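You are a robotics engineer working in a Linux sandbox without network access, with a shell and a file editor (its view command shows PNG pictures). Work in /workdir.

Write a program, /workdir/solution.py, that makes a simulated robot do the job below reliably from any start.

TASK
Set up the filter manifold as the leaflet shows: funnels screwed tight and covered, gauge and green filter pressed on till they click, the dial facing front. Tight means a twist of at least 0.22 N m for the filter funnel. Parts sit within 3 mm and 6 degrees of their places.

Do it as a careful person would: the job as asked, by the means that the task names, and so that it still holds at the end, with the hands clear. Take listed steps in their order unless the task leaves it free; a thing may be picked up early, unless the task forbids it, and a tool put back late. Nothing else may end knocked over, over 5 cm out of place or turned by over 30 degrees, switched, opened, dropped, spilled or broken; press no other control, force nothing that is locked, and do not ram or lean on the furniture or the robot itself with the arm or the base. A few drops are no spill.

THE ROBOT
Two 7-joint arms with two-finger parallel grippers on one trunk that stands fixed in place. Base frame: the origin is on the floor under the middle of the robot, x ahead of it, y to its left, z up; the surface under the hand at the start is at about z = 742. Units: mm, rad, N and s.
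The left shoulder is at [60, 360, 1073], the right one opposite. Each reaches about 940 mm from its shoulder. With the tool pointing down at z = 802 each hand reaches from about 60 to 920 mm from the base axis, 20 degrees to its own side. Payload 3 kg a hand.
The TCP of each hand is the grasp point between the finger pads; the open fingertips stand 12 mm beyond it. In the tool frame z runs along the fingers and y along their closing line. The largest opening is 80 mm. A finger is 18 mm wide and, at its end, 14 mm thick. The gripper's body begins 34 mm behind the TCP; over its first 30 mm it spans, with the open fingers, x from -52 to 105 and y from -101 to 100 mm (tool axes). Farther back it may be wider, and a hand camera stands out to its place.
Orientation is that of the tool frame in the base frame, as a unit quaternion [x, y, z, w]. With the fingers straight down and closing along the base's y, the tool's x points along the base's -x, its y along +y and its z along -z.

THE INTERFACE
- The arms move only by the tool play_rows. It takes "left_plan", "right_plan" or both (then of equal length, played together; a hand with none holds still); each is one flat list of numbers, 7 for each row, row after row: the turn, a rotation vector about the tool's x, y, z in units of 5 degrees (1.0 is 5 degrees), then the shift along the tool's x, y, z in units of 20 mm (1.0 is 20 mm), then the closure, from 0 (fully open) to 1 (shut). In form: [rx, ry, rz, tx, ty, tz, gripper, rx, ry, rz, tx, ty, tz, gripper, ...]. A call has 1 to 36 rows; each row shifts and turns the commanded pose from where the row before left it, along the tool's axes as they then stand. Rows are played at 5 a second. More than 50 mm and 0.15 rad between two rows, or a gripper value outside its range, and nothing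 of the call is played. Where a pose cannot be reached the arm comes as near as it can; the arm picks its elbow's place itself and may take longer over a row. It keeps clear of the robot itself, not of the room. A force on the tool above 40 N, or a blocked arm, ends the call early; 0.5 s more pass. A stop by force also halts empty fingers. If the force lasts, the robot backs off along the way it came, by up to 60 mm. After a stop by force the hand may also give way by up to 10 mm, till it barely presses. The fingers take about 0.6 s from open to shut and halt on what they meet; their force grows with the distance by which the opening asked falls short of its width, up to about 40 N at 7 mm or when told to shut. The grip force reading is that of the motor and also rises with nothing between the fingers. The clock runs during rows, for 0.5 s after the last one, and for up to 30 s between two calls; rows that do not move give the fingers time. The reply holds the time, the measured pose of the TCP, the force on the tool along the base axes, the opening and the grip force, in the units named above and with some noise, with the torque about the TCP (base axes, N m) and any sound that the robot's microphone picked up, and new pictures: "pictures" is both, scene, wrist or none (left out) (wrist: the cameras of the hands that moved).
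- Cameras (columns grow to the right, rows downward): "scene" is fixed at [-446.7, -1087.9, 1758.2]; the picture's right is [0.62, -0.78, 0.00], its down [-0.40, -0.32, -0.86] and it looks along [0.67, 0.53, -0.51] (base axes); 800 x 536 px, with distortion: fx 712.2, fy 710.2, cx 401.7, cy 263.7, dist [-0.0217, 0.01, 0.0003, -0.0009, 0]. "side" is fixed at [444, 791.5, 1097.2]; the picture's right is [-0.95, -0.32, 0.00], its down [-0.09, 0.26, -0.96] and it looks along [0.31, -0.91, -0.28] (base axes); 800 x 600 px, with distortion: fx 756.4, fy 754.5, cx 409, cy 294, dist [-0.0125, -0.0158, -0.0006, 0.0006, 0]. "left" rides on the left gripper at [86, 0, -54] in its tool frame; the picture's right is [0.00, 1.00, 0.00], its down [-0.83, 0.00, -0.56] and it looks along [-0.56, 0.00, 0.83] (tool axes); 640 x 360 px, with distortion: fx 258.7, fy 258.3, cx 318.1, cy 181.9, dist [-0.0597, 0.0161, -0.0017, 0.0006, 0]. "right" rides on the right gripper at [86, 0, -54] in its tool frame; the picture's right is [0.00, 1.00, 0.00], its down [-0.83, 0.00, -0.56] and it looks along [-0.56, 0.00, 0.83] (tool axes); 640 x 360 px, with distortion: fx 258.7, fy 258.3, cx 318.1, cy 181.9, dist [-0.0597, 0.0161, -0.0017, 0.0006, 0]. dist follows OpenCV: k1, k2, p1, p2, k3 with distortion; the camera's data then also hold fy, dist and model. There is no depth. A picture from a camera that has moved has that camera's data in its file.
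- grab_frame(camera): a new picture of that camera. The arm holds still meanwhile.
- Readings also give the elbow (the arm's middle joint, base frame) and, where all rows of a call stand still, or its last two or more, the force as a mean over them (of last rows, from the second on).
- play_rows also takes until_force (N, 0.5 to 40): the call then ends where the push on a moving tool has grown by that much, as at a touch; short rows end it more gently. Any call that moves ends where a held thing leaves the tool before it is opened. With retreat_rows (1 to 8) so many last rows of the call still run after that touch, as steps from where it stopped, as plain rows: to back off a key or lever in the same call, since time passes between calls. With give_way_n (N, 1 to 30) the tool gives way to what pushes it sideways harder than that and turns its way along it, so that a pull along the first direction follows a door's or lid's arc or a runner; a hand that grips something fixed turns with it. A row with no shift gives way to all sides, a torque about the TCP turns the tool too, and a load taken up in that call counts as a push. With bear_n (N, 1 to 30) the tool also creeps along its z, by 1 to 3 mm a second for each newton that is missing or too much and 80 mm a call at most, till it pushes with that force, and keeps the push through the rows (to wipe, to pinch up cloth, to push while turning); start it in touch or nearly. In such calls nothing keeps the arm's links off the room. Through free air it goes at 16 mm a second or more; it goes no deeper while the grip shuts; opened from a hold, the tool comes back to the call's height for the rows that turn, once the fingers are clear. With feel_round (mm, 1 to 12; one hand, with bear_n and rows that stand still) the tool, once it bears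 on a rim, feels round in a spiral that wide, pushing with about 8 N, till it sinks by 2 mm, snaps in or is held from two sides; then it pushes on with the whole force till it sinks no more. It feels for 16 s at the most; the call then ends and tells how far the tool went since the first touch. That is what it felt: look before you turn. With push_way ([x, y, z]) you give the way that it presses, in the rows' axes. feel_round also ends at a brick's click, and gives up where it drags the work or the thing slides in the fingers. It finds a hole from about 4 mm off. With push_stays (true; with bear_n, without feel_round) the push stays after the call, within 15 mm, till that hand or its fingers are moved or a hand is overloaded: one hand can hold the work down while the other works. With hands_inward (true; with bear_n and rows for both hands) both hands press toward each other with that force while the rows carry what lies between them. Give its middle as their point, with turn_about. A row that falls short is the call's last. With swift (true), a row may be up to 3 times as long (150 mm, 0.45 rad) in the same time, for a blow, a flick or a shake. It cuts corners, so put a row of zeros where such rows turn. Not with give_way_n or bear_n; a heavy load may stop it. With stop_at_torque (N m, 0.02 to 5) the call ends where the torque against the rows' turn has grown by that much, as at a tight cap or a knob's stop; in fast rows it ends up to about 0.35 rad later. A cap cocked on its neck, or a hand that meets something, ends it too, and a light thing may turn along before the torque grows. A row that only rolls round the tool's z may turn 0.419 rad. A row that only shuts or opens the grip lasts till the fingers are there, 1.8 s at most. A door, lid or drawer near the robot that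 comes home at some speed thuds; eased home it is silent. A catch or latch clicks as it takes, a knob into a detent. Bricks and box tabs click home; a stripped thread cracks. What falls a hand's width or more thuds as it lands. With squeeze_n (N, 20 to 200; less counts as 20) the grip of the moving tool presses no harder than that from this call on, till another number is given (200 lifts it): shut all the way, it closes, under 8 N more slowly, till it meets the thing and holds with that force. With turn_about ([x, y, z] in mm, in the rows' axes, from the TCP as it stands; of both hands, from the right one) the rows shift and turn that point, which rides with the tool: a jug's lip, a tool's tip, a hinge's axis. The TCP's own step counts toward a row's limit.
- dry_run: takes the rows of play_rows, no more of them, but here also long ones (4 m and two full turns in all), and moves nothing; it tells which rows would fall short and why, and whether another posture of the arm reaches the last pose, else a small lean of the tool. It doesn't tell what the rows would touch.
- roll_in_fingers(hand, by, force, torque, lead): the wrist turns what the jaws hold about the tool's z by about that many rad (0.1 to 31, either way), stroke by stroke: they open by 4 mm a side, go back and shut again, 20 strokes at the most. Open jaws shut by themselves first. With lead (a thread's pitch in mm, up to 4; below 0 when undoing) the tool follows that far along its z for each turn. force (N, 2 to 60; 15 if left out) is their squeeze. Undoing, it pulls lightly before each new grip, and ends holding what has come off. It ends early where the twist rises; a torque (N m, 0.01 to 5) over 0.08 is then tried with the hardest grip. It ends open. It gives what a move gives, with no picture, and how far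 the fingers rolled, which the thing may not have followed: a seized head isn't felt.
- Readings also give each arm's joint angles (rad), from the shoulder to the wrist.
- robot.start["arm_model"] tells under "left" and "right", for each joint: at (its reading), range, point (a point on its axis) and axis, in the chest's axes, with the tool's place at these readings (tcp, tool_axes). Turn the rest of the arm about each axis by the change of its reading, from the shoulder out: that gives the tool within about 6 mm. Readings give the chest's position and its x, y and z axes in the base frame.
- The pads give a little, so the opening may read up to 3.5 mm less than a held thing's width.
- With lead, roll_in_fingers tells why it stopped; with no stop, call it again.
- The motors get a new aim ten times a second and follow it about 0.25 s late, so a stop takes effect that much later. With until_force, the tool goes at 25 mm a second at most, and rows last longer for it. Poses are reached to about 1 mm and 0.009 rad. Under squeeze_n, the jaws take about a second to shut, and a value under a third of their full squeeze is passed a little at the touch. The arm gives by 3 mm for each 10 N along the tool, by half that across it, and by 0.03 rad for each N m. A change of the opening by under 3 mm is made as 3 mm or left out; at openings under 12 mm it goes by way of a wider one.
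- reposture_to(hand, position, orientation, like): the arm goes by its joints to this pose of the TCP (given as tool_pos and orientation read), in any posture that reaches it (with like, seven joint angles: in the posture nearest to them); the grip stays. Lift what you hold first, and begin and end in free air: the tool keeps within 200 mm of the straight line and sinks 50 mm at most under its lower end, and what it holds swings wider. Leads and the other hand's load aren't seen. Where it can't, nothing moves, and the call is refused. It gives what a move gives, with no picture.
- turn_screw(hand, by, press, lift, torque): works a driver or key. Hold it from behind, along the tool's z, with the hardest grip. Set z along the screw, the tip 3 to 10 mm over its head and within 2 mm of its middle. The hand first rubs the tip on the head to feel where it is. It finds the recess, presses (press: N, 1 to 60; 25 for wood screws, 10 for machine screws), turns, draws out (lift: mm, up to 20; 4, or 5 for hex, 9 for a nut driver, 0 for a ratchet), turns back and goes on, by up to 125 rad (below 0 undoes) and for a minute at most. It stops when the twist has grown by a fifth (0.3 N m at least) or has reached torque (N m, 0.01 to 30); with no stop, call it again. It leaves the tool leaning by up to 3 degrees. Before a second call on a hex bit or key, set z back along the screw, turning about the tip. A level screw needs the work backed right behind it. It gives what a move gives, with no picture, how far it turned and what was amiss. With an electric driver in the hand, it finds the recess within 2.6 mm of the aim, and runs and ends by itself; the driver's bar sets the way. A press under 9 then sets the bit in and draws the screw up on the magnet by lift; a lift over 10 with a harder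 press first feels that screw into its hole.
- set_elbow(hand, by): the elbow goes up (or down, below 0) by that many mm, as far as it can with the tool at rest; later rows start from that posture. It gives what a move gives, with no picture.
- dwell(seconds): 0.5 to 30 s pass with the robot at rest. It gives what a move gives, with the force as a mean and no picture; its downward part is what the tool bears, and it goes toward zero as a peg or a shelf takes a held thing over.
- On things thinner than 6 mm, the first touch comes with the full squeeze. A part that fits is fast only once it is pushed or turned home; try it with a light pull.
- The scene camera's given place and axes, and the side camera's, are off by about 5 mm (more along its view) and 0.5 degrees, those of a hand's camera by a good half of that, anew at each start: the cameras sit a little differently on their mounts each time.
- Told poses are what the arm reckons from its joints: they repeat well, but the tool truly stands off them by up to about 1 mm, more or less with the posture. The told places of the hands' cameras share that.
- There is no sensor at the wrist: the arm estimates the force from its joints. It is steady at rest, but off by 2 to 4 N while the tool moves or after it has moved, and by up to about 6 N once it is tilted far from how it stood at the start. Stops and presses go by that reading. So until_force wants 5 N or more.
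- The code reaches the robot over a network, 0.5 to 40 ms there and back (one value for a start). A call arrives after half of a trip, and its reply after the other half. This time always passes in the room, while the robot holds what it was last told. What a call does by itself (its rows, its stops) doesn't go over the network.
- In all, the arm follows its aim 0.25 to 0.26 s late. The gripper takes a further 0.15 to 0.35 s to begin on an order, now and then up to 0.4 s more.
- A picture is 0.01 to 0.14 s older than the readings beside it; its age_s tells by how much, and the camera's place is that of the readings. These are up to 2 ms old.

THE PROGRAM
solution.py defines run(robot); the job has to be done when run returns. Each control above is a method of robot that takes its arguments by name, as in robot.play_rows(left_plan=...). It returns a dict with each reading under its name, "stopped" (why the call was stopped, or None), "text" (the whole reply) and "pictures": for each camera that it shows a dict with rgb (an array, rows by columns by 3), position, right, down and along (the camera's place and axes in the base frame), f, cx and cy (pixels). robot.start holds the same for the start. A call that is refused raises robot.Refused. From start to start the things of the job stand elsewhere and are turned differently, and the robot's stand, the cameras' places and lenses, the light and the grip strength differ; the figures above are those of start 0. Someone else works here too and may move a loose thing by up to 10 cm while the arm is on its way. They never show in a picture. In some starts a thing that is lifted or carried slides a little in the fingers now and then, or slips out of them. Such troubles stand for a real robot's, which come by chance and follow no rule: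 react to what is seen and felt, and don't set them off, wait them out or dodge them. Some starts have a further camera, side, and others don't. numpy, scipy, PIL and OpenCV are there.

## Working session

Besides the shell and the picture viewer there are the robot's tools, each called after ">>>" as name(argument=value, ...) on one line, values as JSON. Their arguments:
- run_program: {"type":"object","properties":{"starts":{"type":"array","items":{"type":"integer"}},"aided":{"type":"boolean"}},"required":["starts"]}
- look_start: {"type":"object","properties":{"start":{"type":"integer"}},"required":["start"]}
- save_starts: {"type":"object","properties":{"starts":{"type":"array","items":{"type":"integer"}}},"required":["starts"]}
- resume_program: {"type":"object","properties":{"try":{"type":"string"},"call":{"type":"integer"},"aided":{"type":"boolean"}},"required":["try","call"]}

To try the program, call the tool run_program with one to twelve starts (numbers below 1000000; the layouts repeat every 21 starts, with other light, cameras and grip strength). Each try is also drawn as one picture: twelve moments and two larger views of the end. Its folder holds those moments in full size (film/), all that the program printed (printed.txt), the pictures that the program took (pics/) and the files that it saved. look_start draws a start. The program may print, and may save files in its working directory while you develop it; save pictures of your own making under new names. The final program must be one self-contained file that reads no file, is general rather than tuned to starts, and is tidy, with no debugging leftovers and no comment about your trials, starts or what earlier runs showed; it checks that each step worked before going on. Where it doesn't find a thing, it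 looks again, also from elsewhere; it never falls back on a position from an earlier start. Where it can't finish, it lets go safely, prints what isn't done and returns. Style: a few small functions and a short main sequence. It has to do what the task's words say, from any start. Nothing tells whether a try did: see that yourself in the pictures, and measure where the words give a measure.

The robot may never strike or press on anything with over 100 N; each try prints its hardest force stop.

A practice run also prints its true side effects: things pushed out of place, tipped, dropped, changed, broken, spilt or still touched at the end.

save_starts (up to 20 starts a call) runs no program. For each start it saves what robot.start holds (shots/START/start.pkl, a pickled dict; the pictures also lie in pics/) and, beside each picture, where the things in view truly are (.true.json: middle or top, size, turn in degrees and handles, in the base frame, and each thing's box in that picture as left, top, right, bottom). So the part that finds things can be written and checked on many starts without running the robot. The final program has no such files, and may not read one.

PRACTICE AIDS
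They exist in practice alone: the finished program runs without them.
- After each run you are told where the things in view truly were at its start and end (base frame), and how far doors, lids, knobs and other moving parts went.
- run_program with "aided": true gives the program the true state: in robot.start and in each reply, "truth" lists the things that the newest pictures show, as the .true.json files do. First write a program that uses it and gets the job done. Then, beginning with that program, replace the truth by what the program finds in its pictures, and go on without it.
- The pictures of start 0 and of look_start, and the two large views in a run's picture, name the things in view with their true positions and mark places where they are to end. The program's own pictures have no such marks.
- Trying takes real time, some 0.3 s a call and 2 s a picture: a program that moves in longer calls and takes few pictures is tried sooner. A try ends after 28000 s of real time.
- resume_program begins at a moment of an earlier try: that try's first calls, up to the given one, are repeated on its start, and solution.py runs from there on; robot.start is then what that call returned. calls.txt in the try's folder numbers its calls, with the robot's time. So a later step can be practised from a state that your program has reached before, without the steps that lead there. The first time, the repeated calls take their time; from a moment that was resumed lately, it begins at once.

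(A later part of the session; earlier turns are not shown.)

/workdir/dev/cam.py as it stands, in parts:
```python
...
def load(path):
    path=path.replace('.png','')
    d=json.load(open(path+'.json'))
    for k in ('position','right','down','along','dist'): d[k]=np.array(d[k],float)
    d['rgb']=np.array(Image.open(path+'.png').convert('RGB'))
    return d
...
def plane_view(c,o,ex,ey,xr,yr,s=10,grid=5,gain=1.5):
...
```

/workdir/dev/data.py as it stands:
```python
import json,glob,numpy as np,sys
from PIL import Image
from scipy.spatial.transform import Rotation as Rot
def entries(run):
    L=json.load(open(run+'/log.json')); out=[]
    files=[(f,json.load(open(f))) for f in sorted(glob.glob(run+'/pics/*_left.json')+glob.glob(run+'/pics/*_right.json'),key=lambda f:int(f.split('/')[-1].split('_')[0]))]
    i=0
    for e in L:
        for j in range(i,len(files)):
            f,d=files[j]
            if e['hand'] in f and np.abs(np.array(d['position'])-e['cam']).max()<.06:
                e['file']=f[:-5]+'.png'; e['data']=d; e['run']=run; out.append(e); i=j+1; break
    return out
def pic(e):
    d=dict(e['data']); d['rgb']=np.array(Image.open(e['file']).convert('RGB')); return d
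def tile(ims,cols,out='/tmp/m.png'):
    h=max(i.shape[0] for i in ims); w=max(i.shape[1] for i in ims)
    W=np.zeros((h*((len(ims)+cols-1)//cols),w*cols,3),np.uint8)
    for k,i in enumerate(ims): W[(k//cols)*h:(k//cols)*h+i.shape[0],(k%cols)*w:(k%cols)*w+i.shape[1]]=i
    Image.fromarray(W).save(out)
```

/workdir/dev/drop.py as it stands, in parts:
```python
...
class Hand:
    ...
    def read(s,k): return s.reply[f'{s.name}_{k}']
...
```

View /tmp/m.png

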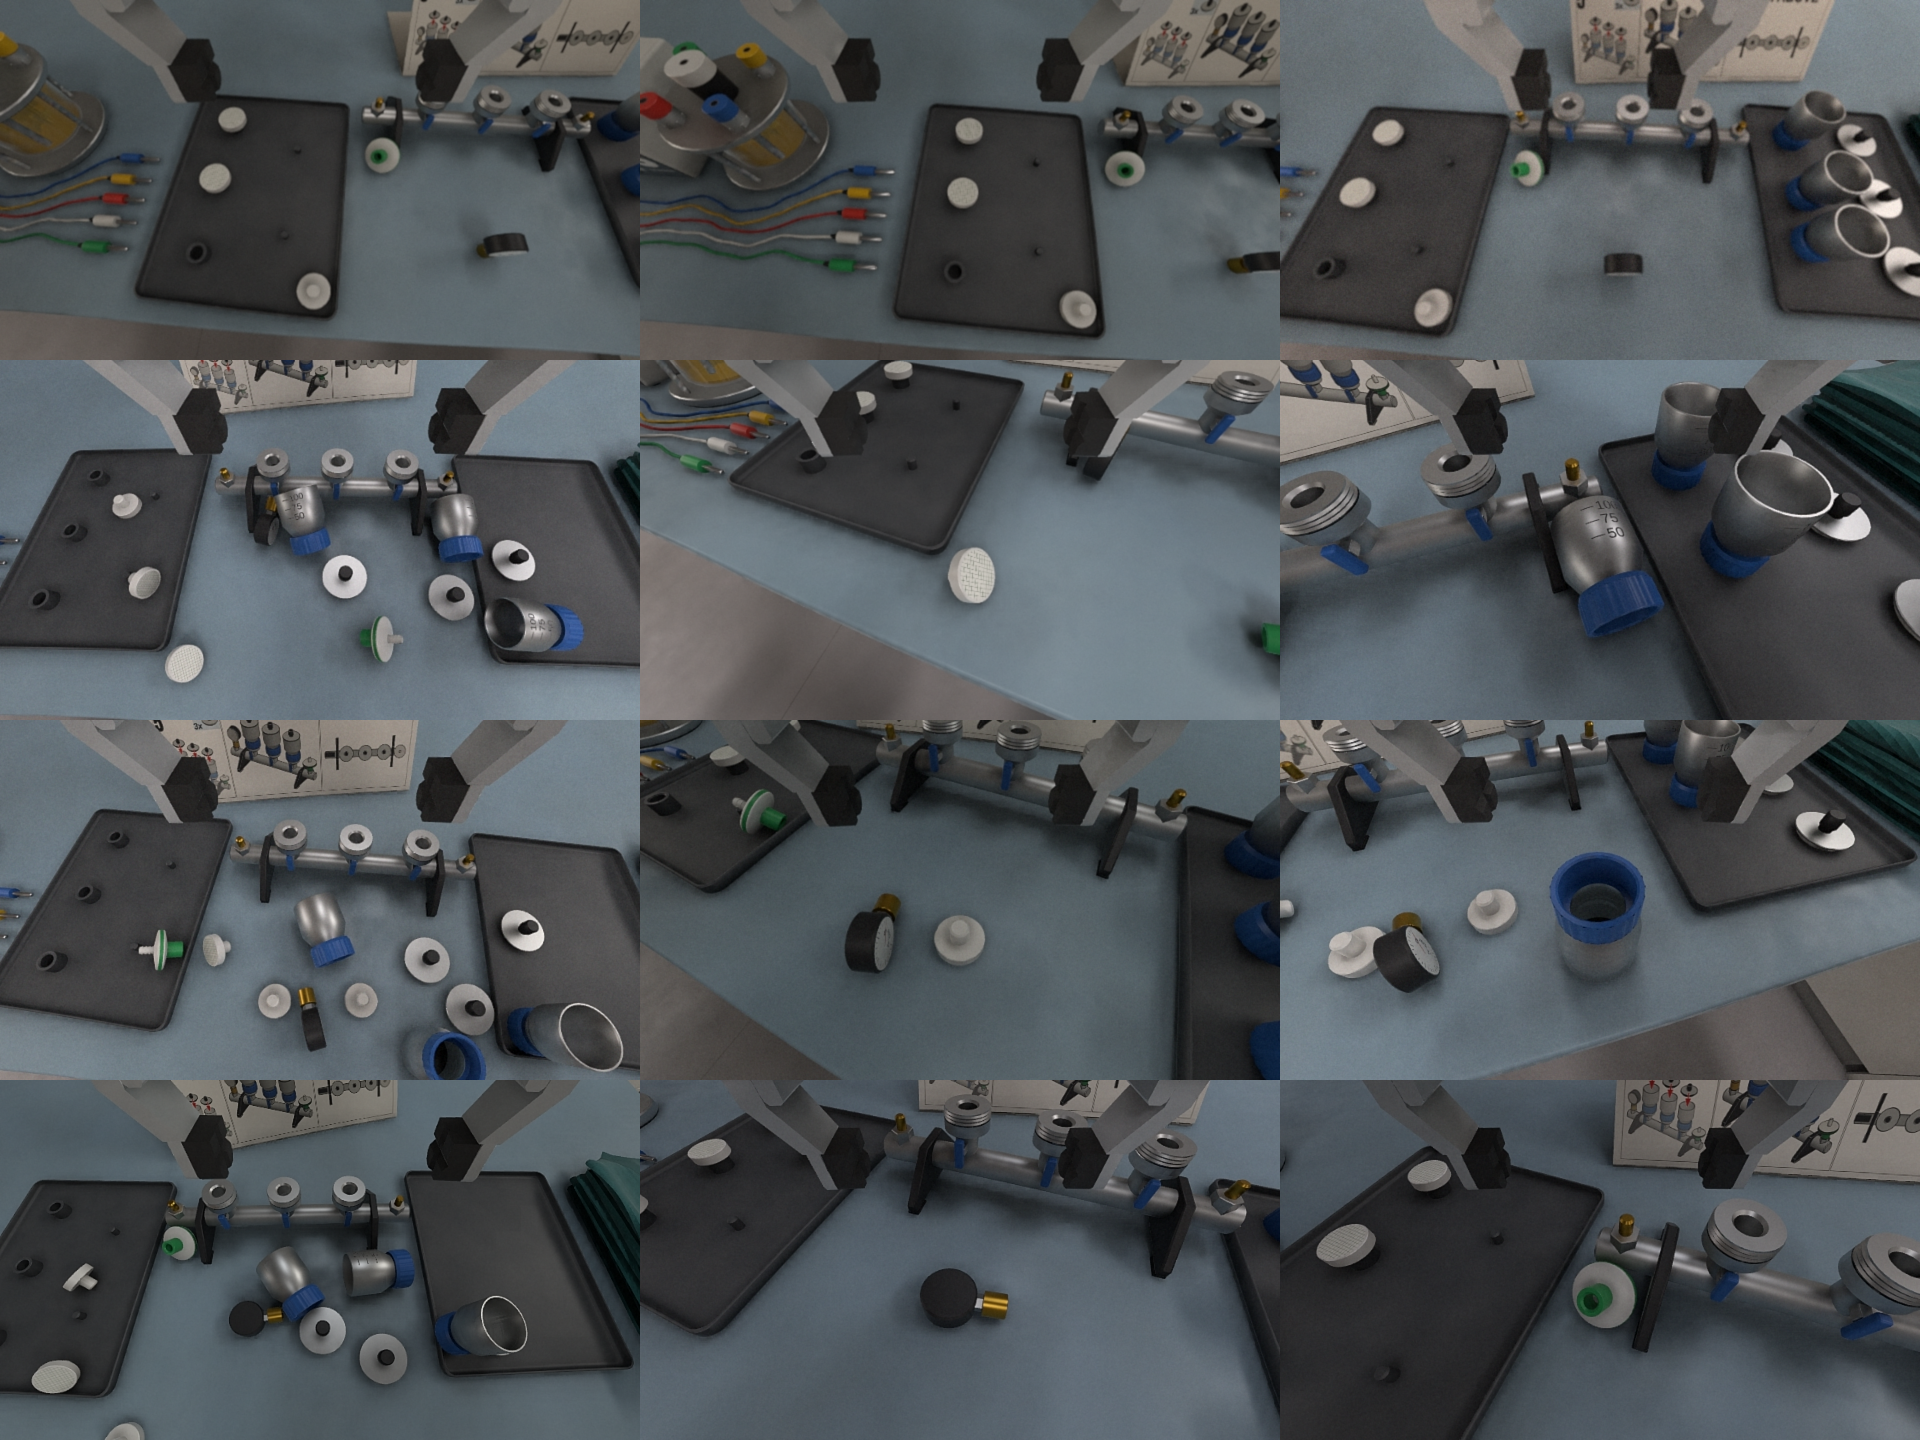

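```bash
cd /workdir && cat > /tmp/a.py <<'E'
import sys; sys.path.insert(0,'dev')
from data import *
from cam import load,proj,plane_view
import cv2
E=entries('runs/013_start4'); ims=[]
for e in [E[0],[e for e in E if e['tag']=='over cover'][0],E[-1]]:
    c=load(e['file']); R=Rot.from_quat(e['quat']); p=np.array(e['pos']); h=e['opening']/2; print(h)
    for s in (1,-1):
        ims.append(plane_view(c,p+R.apply([8.75,s*h,0]),R.apply([0,s,0]),R.apply([0,0,-1]),(-15,25),(-20,25),s=16,gain=2))
tile(ims,3)
E
python3 /tmp/a.py
```

```text
40.0
19.9
13.9
```

View /tmp/m.png

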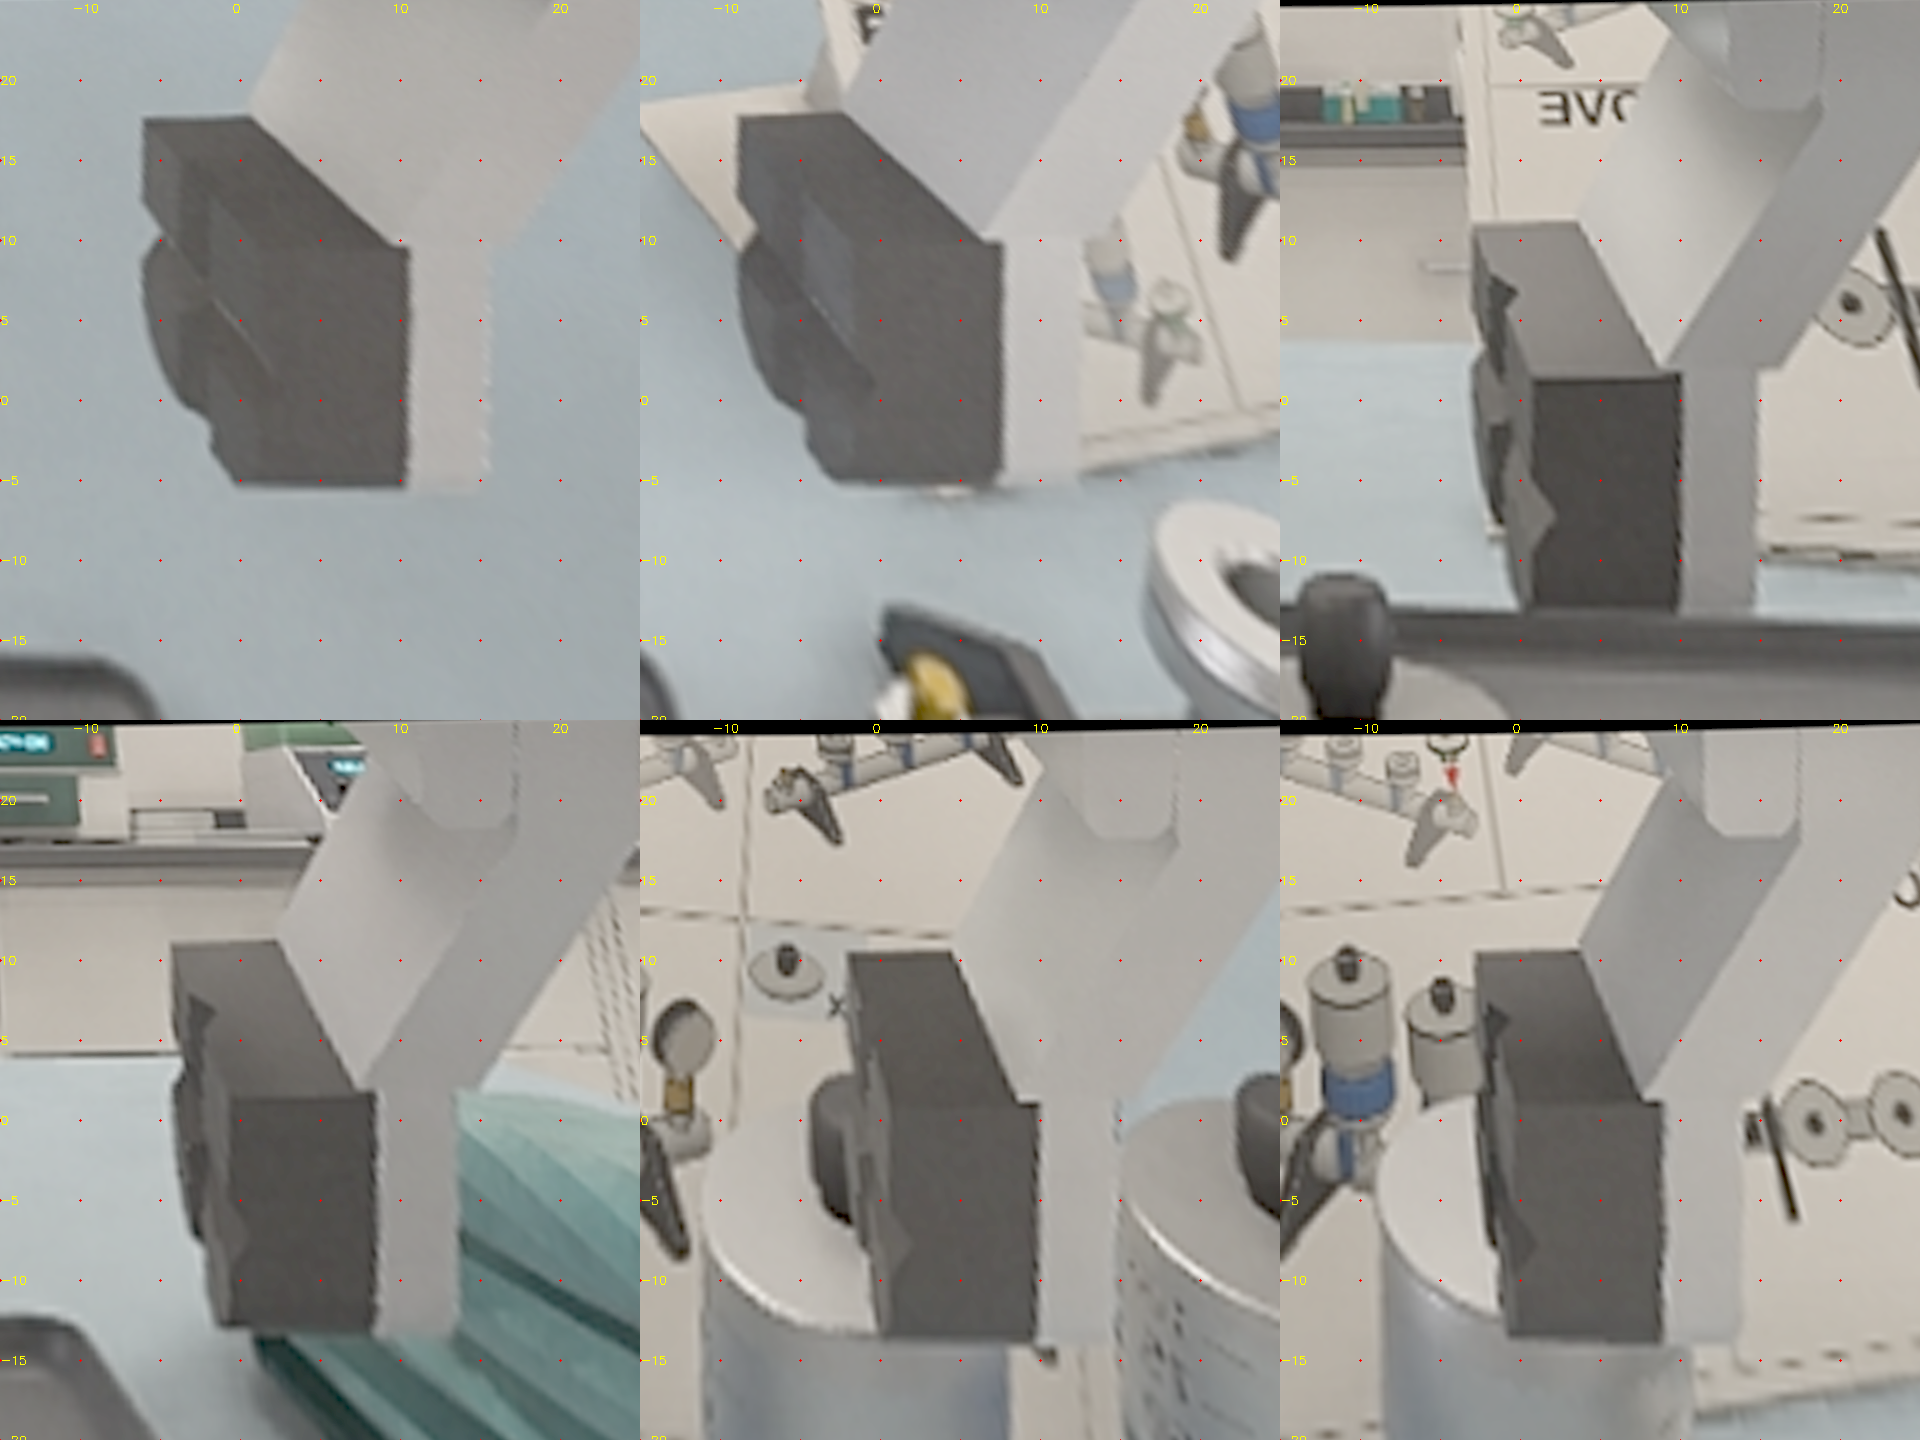

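```bash
cd /workdir && mkdir -p src && cat > src/a_vision.py <<'E'
import cv2
import numpy as np
from scipy.spatial.transform import Rotation as Rot

X, Y, Z = np.eye(3)
UPRIGHT = Rot.identity()


def unit(v):
    return v / np.maximum(np.linalg.norm(v, axis=-1, keepdims=True), 1e-9)


def turned(yaw, tilt=0, spin=0):
    return Rot.from_euler('ZYZ', [yaw, tilt, spin], degrees=True)


def grid(*ranges):
    return np.stack(np.meshgrid(*ranges, indexing='ij'), -1).reshape(-1, len(ranges)).astype(float)


# ---------------------------------------------------------------- shapes

class Lathe:
    """A solid of revolution. Each profile row is: radius, height, whether that circle
    shows as an edge, and the colour of the face from there to the next row."""

    def __init__(self, profile, origin=(0, 0, 0), axis=Z):
        self.profile, self.origin, self.axis = profile, np.array(origin, float), np.array(axis, float)
        self.r, self.z, self.sharp = np.array([row[:3] for row in profile], float).T

    def placed(self, pos, rot=UPRIGHT):
        return Lathe(self.profile, pos + rot.apply(self.origin), rot.apply(self.axis))

    def frame(self, eye):
        """The eye's distance from the axis and its height, and axes whose first points at it."""
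        way = eye - self.origin + [1e-3, 2e-3, 3e-3]
        out = way - self.axis * (way @ self.axis)
        return np.linalg.norm(out), way @ self.axis, np.array([unit(out), np.cross(self.axis, unit(out)), self.axis])

    def edges(self, eye, pitch):
        """Points and tangents along the sharp circles and the outline."""
        far, high, axes = self.frame(eye)
        points, tangents = [np.zeros((0, 3))], [np.zeros((0, 3))]
        for r, z in zip(self.r[self.sharp > 0], self.z[self.sharp > 0]):
            a = np.linspace(0, 2 * np.pi, max(4, int(2 * np.pi * r / pitch)), endpoint=False)
            points.append(np.c_[r * np.cos(a), r * np.sin(a), 0 * a + z])
            tangents.append(np.c_[-np.sin(a), np.cos(a), 0 * a])
        for r, z, dr, dz in zip(self.r, self.z, np.diff(self.r), np.diff(self.z)):
            c = (r + dr * (high - z) / dz) / far if dz > 2.5 else 2
            if abs(c) < 0.95:
                n = max(1, round(np.hypot(dr, dz) / pitch))
                for side in (1, -1):
                    out = np.array([c, side * np.sqrt(1 - c * c), 0])
                    along = dr * out + dz * Z
                    points.append(r * out + z * Z + np.outer((np.arange(n) + 0.5) / n, along))
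                    tangents.append(np.tile(unit(along), (n, 1)))
        return self.origin + np.vstack(points) @ axes, np.vstack(tangents) @ axes

    def patches(self, eye):
        """Points on the coloured faces, each with its colour."""
        axes = self.frame(eye)[2]
        a = np.radians([0, 25, -25, 50, -50, 100, -100, 155, -155])
        out = np.c_[np.cos(a), np.sin(a), 0 * a]
        return [(point, low[3]) for low, high in zip(self.profile, self.profile[1:]) if len(low) > 3
                for f in (0.3, 0.7)
                for point in self.origin + ((low[0] + f * (high[0] - low[0])) * out
                                            + (low[1] + f * (high[1] - low[1])) * Z) @ axes]

    def hides(self, points, eye):
        """Which of the points have this solid between them and the eye."""
        far, high, axes = self.frame(eye)
        p = (points - self.origin) @ axes.T
        way = unit([far, 0, high] - p)
        p, way = p[:, None], way[:, None]
        rise = np.where(np.diff(self.z) == 0, 0.01, np.diff(self.z))
        slope = np.diff(self.r) / rise
        r, dr = self.r[:-1] - 0.2 + slope * (p[..., 2] - self.z[:-1]), slope * way[..., 2]
        a = (way[..., :2] ** 2).sum(-1) - dr * dr
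        b = (way[..., :2] * p[..., :2]).sum(-1) - r * dr
        c = (p[..., :2] ** 2).sum(-1) - r * r
        with np.errstate(invalid='ignore', divide='ignore'):
            t = (-b + np.array([1, -1])[:, None, None] * np.sqrt(b * b - a * c)) / a
            share = (p[..., 2] + t * way[..., 2] - self.z[:-1]) / rise
            return ((t > 1) & (share >= 0) & (share <= 1)).any(axis=(0, 2))


def unhidden(lathes, points, eye):
    return ~np.any([lathe.hides(points, eye) for lathe in lathes], axis=0)


# ---------------------------------------------------------------- pictures

# Straight edges of a black finger pad in tool axes, y counted outward from its gripping face.
PAD_EDGES = np.array([[(8.75, 9.0, 10), (8.75, 9.0, -1.5)], [(8.75, 0.5, 11.7), (8.75, 8, 11.7)],
                      [(-8.75, 6.5, -3.2), (-8.75, 1, -3.2)], [(7, 7.7, -3), (-7, 7.7, -3)]])
FINGER = [grid((-10, 10), (-1, 15), (13, -5)),
          np.r_[grid((-10, 10), (6, 16), (-3,)), grid((-12, 12), (9, 27), (-23, -40))]]


class View:
    """A hand camera's picture, with the camera's place corrected by its mounting error."""

    def __init__(self, picture, tool_pos, tool_rot, opening, mount):
        self.picture, self.tool_pos, self.tool_rot, self.opening = picture, tool_pos, tool_rot, opening
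        self.image = cv2.GaussianBlur(np.asarray(picture['rgb'], np.float32), (0, 0), 0.8)
        self.slopes = [cv2.Sobel(self.image, -1, *d, scale=1 / 8) for d in ((1, 0), (0, 1))]
        self.grain = 0.5 + 2 * np.median(np.linalg.norm(self.slopes[0][::3, ::3], axis=2))
        self.size = np.array(self.image.shape[1::-1])
        self.remount(mount)

    def remount(self, mount):
        self.eye = self.picture['position'] + self.tool_rot.apply(mount[:3])
        self.axes = Rot.from_rotvec(self.tool_rot.apply(mount[3:])).apply(
            [self.picture[k] for k in ('right', 'down', 'along')])

    def project(self, points):
        p = (points - self.eye) @ self.axes.T
        depth = np.maximum(p[..., 2], 0.3 * np.hypot(p[..., 0], p[..., 1]) + 1)
        x, y = p[..., 0] / depth, p[..., 1] / depth
        lens = self.picture
        k1, k2, p1, p2, k3 = lens.get('dist', np.zeros(5))
        r = np.minimum(x * x + y * y, 3)
        gain = 1 + r * (k1 + r * (k2 + r * k3))
        return np.stack([lens['cx'] + lens['f'] * (x * gain + 2 * p1 * x * y + p2 * (r + 2 * x * x)),
                         lens['cy'] + lens.get('fy', lens['f']) * (y * gain + 2 * p2 * x * y + p1 * (r + 2 * y * y))], -1)

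    def on_finger(self, points, side):
        return self.tool_pos + self.tool_rot.apply((points + Y * self.opening / 2) * [1, side, 1])

    def shows(self, points):
        """Which points lie inside the picture and not behind a finger."""
        mask = np.zeros(self.image.shape[:2], np.uint8)
        for block in FINGER:
            for side in (1, -1):
                cv2.fillConvexPoly(mask, cv2.convexHull(self.project(self.on_finger(block, side)).astype(np.int32)), 1)
        pixels = self.project(points)
        local = (points - self.tool_pos) @ self.tool_rot.as_matrix()
        behind = (self.at(mask, pixels) > 0) & (abs(local[..., 1]) > self.opening / 2 - 1) & (local[..., 0] < 9)
        return ((pixels > 3) & (pixels < self.size - 4)).all(-1) & ~behind

    def at(self, layer, pixels):
        p = np.clip(np.rint(pixels), 0, self.size - 1).astype(int)
        return layer[p[..., 1], p[..., 0]]

    def normals(self, points, tangents):
        pixels = self.project(points)
        return pixels, unit(self.project(points + 0.1 * tangents) - pixels)[:, ::-1] * [1, -1]

    def across(self, pixels, normals, steps):
        """The picture's colour slope along each normal, at these steps from each pixel."""
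        spots = (pixels[:, None] + steps[:, None] * normals[:, None]).astype(np.float32)
        dx, dy = [cv2.remap(s, spots, None, cv2.INTER_CUBIC) for s in self.slopes]
        nx, ny = normals.T[:, :, None, None]
        return dx * nx + dy * ny, dx * ny - dy * nx

    def nearest_edges(self, pixels, normals, reach):
        """How far along each normal the likeliest edge lies, and how clear it is (0 to 1)."""
        steps = np.arange(-round(4 * reach) - 1, round(4 * reach) + 2) / 2
        slope, aside = np.linalg.norm(self.across(pixels, normals, steps), axis=-1)
        left, mid, right = slope[:, :-2], slope[:, 1:-1], slope[:, 2:]
        clear = (mid > left) * (mid >= right) * mid ** 2 / (mid ** 2 + 6 * aside[:, 1:-1] ** 2 + self.grain ** 2)
        best = np.argmax(clear * np.sqrt(mid) * np.exp(-0.5 * (steps[1:-1] / reach) ** 2), 1)
        left, mid, right, clear = [a[np.arange(len(best)), best] for a in (left, mid, right, clear)]
        return steps[best + 1] + np.clip(0.25 * (right - left) / (2 * mid - left - right + 1e-6), -0.25, 0.25), clear

    def equations(self, points, tangents, pivot, reach):
        """Rows that tie a small shift and turn of the points to the edges found near them."""
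        pixels, normals = self.normals(points, tangents)
        offsets, clear = self.nearest_edges(pixels, normals, reach)
        shift = np.stack([((self.project(points + 0.1 * way) - pixels) * normals).sum(1) * 10 for way in (X, Y, Z)], 1)
        return np.c_[shift, np.cross(points - pivot, shift)], offsets, clear


def robust_step(rows, offsets, clear, reach, moved, slack):
    """The step that best meets the edges; `slack` is how far each value may stray from its first guess."""
    step, prior = np.zeros(len(slack)), np.diag(1 / np.square(slack))
    for scale in (reach, reach / 2, reach / 2.5):
        weight = clear / (1 + ((offsets - rows @ step) / scale) ** 2)
        step = np.linalg.solve(rows.T * weight @ rows + prior, rows.T * weight @ offsets - prior @ moved)
    return step


def pad_edges(view):
    share = np.linspace(0, 1, 8)[:, None, None]
    points = (PAD_EDGES[:, 0] * (1 - share) + PAD_EDGES[:, 1] * share).reshape(-1, 3)
    tangents = np.tile(unit(PAD_EDGES[:, 1] - PAD_EDGES[:, 0]), (8, 1))
    return (np.vstack([view.on_finger(points, side) for side in (1, -1)]),
            np.vstack([view.tool_rot.apply(tangents * [side, 1, side]) for side in (1, -1)]))


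def calibrate(views):
    """The camera's mounting error (shift and turn in tool axes), from where it sees the finger pads."""
    shifts = grid(np.arange(-12, 13, 1.5), np.arange(-12, 12.1, 0.75), np.arange(-12, 12.1, 0.75))
    score = 0
    for view in views:
        view.remount(np.zeros(6))
        points, tangents = pad_edges(view)
        normals = view.normals(points, tangents)[1]
        slopes = cv2.GaussianBlur(np.dstack([s.mean(2) for s in view.slopes]), (0, 0), 1)
        slope = (view.at(slopes, view.project(points - view.tool_rot.apply(shifts)[:, None])) * normals).sum(-1)
        score = score + np.tanh(slope / 5).mean(1)
    mount = np.r_[shifts[np.argmax(score)], 0, 0, 0]
    for reach in (3, 2, 1, 1):
        parts = []
        for view in views:
            view.remount(mount)
            rows, offsets, clear = view.equations(*pad_edges(view), view.eye, reach)
            parts.append((-rows @ np.kron(np.eye(2), view.tool_rot.as_matrix()), offsets, clear))
        mount = mount + robust_step(*map(np.concatenate, zip(*parts)), reach, mount, [5] * 3 + [0.005] * 3)
    for view in views:
        view.remount(mount)
    return mount
E
cat > dev/vis.py <<'E'
import sys,os,pickle; sys.path[:0]=['/workdir/dev','/workdir/src']
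from data import *
exec(open('/workdir/src/a_vision.py').read())
if os.path.exists('/workdir/src/b_models.py'): exec(open('/workdir/src/b_models.py').read())
np.set_printoptions(suppress=True,precision=2,linewidth=200)
def view(e,mount=np.zeros(6)): return View(pic(e),np.array(e['pos']),Rot.from_quat(e['quat']),e['opening'],mount)
def draw(v,pts,s=3,col=(255,0,0),im=None,gain=1.4):
    if im is None: im=cv2.resize((255*(v.picture['rgb']/255.)**(1/gain)).astype(np.uint8),None,fx=s,fy=s,interpolation=cv2.INTER_CUBIC)
    for p in v.project(pts): cv2.circle(im,tuple(np.rint(((p+.5)*s-.5)*4).astype(int).tolist()),4,col,-1,cv2.LINE_AA,2)
    return im
def crop(v,im,P,s,w,h):
    u=np.rint((v.project(P)+.5)*s).astype(int); im=np.pad(im,((h,h),(w,w),(0,0))); u=np.clip(u,0,v.size*s)
    return im[u[1]+h//2:u[1]+h//2+h,u[0]+w//2:u[0]+w//2+w][::-1,::-1].copy()
def rect(v,o,ex,ey,xr,yr,s=10,g=5,gain=1.6):
    xs=np.arange(xr[0],xr[1],1/s); ys=np.arange(yr[1],yr[0],-1/s)
    uv=v.project(np.array(o,float)+xs[None,:,None]*ex+ys[:,None,None]*ey).astype(np.float32)
    im=cv2.remap(v.picture['rgb'],uv,None,cv2.INTER_CUBIC); im=(255*(im/255.)**(1/gain)).astype(np.uint8)
    for x in range(int(np.ceil(xr[0]/g))*g,int(xr[1]),g):
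        for y in range(int(np.ceil(yr[0]/g))*g,int(yr[1]),g): cv2.circle(im,(int((x-xr[0])*s),int((yr[1]-y)*s)),1,(255,0,0),-1)
        if x%(2*g)==0: cv2.putText(im,str(x),(int((x-xr[0])*s)-8,12),0,.4,(255,255,0))
    for y in range(int(np.ceil(yr[0]/g))*g,int(yr[1]),g): cv2.putText(im,str(y),(0,int((yr[1]-y)*s)+4),0,.4,(255,255,0))
    return im
RUNS=sorted(glob.glob('/workdir/runs/01[34]*'))
def mounts(fresh=False):
    if not fresh and os.path.exists('/tmp/mounts.pkl'): return pickle.load(open('/tmp/mounts.pkl','rb'))
    M={}
    for r in RUNS:
        E=entries(r)
        for h in ('left','right'):
            es=[e for e in E if e['hand']==h and e['tag']=='survey'][:2]+[e for e in E if e['hand']==h and e['tag'] in('over cover','over support')][:1]
            M[r,h]=calibrate([view(e) for e in es])
    pickle.dump(M,open('/tmp/mounts.pkl','wb')); return M
E
cat > /tmp/a.py <<'E'
exec(open('dev/vis.py').read())
import time; t=time.time()
M=mounts(True); print(time.time()-t); ims=[]
for (r,h),m in M.items():
    print(r[-12:],h,m[:3],np.degrees(m[3:]))
    v=view([e for e in entries(r) if e['hand']==h][0],m); ims.append(crop(v,draw(v,pad_edges(v)[0]),v.on_finger(np.array([0,4,3.]),1),3,240,240))
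tile(ims,7)
E
python3 /tmp/a.py
```

```text
7.159733772277832
s/013_start0 left [-4.36  1.46  5.35] [ 0.09 -0.03 -0.14]
s/013_start0 right [-0.71 -4.78  0.11] [ 0.15 -0.12  0.04]
/013_start15 left [-0.82  0.94 -3.24] [-0.19 -0.08  0.  ]
/013_start15 right [ 2.2   0.04 -2.71] [ 0.14 -0.1  -0.06]
s/013_start2 left [-2.2  -2.69  0.83] [ 0.15 -0.08 -0.13]
s/013_start2 right [1.22 0.62 0.3 ] [ 0.2  -0.02 -0.11]
s/013_start4 left [-0.87 -1.41  6.95] [-0.14 -0.03  0.02]
s/013_start4 right [-0.74 -0.49 -1.13] [-0.12 -0.07  0.02]
s/014_start1 left [-0.88 -1.14  5.56] [ 0.19 -0.09 -0.16]
s/014_start1 right [-1.98  0.92  4.58] [ 0.02 -0.1  -0.13]
/014_start10 left [ 1.66 -3.52 -0.42] [-0.16 -0.15  0.24]
/014_start10 right [-3.28 -1.94  4.78] [-0.08 -0.07 -0.05]
/014_start12 left [-0.16  0.44 -0.43] [ 0.03 -0.08  0.04]
/014_start12 right [-0.29  3.74  3.65] [ 0.37 -0.   -0.01]
s/014_start3 left [-0.84 -2.35  3.32] [-0.03 -0.14  0.02]
s/014_start3 right [-1.26 -1.41 -0.6 ] [-0.28 -0.08  0.16]
s/014_start5 left [0.23 0.2  5.61] [ 0.02 -0.06 -0.07]
s/014_start5 right [-1.31  2.12  7.36] [-0.18 -0.12  0.09]
s/014_start7 left [-0.12  0.19  0.78] [-0.12 -0.06 -0.1 ]
s/014_start7 right [ 0.84 -1.86  4.33] [-0.05 -0.05  0.27]
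```

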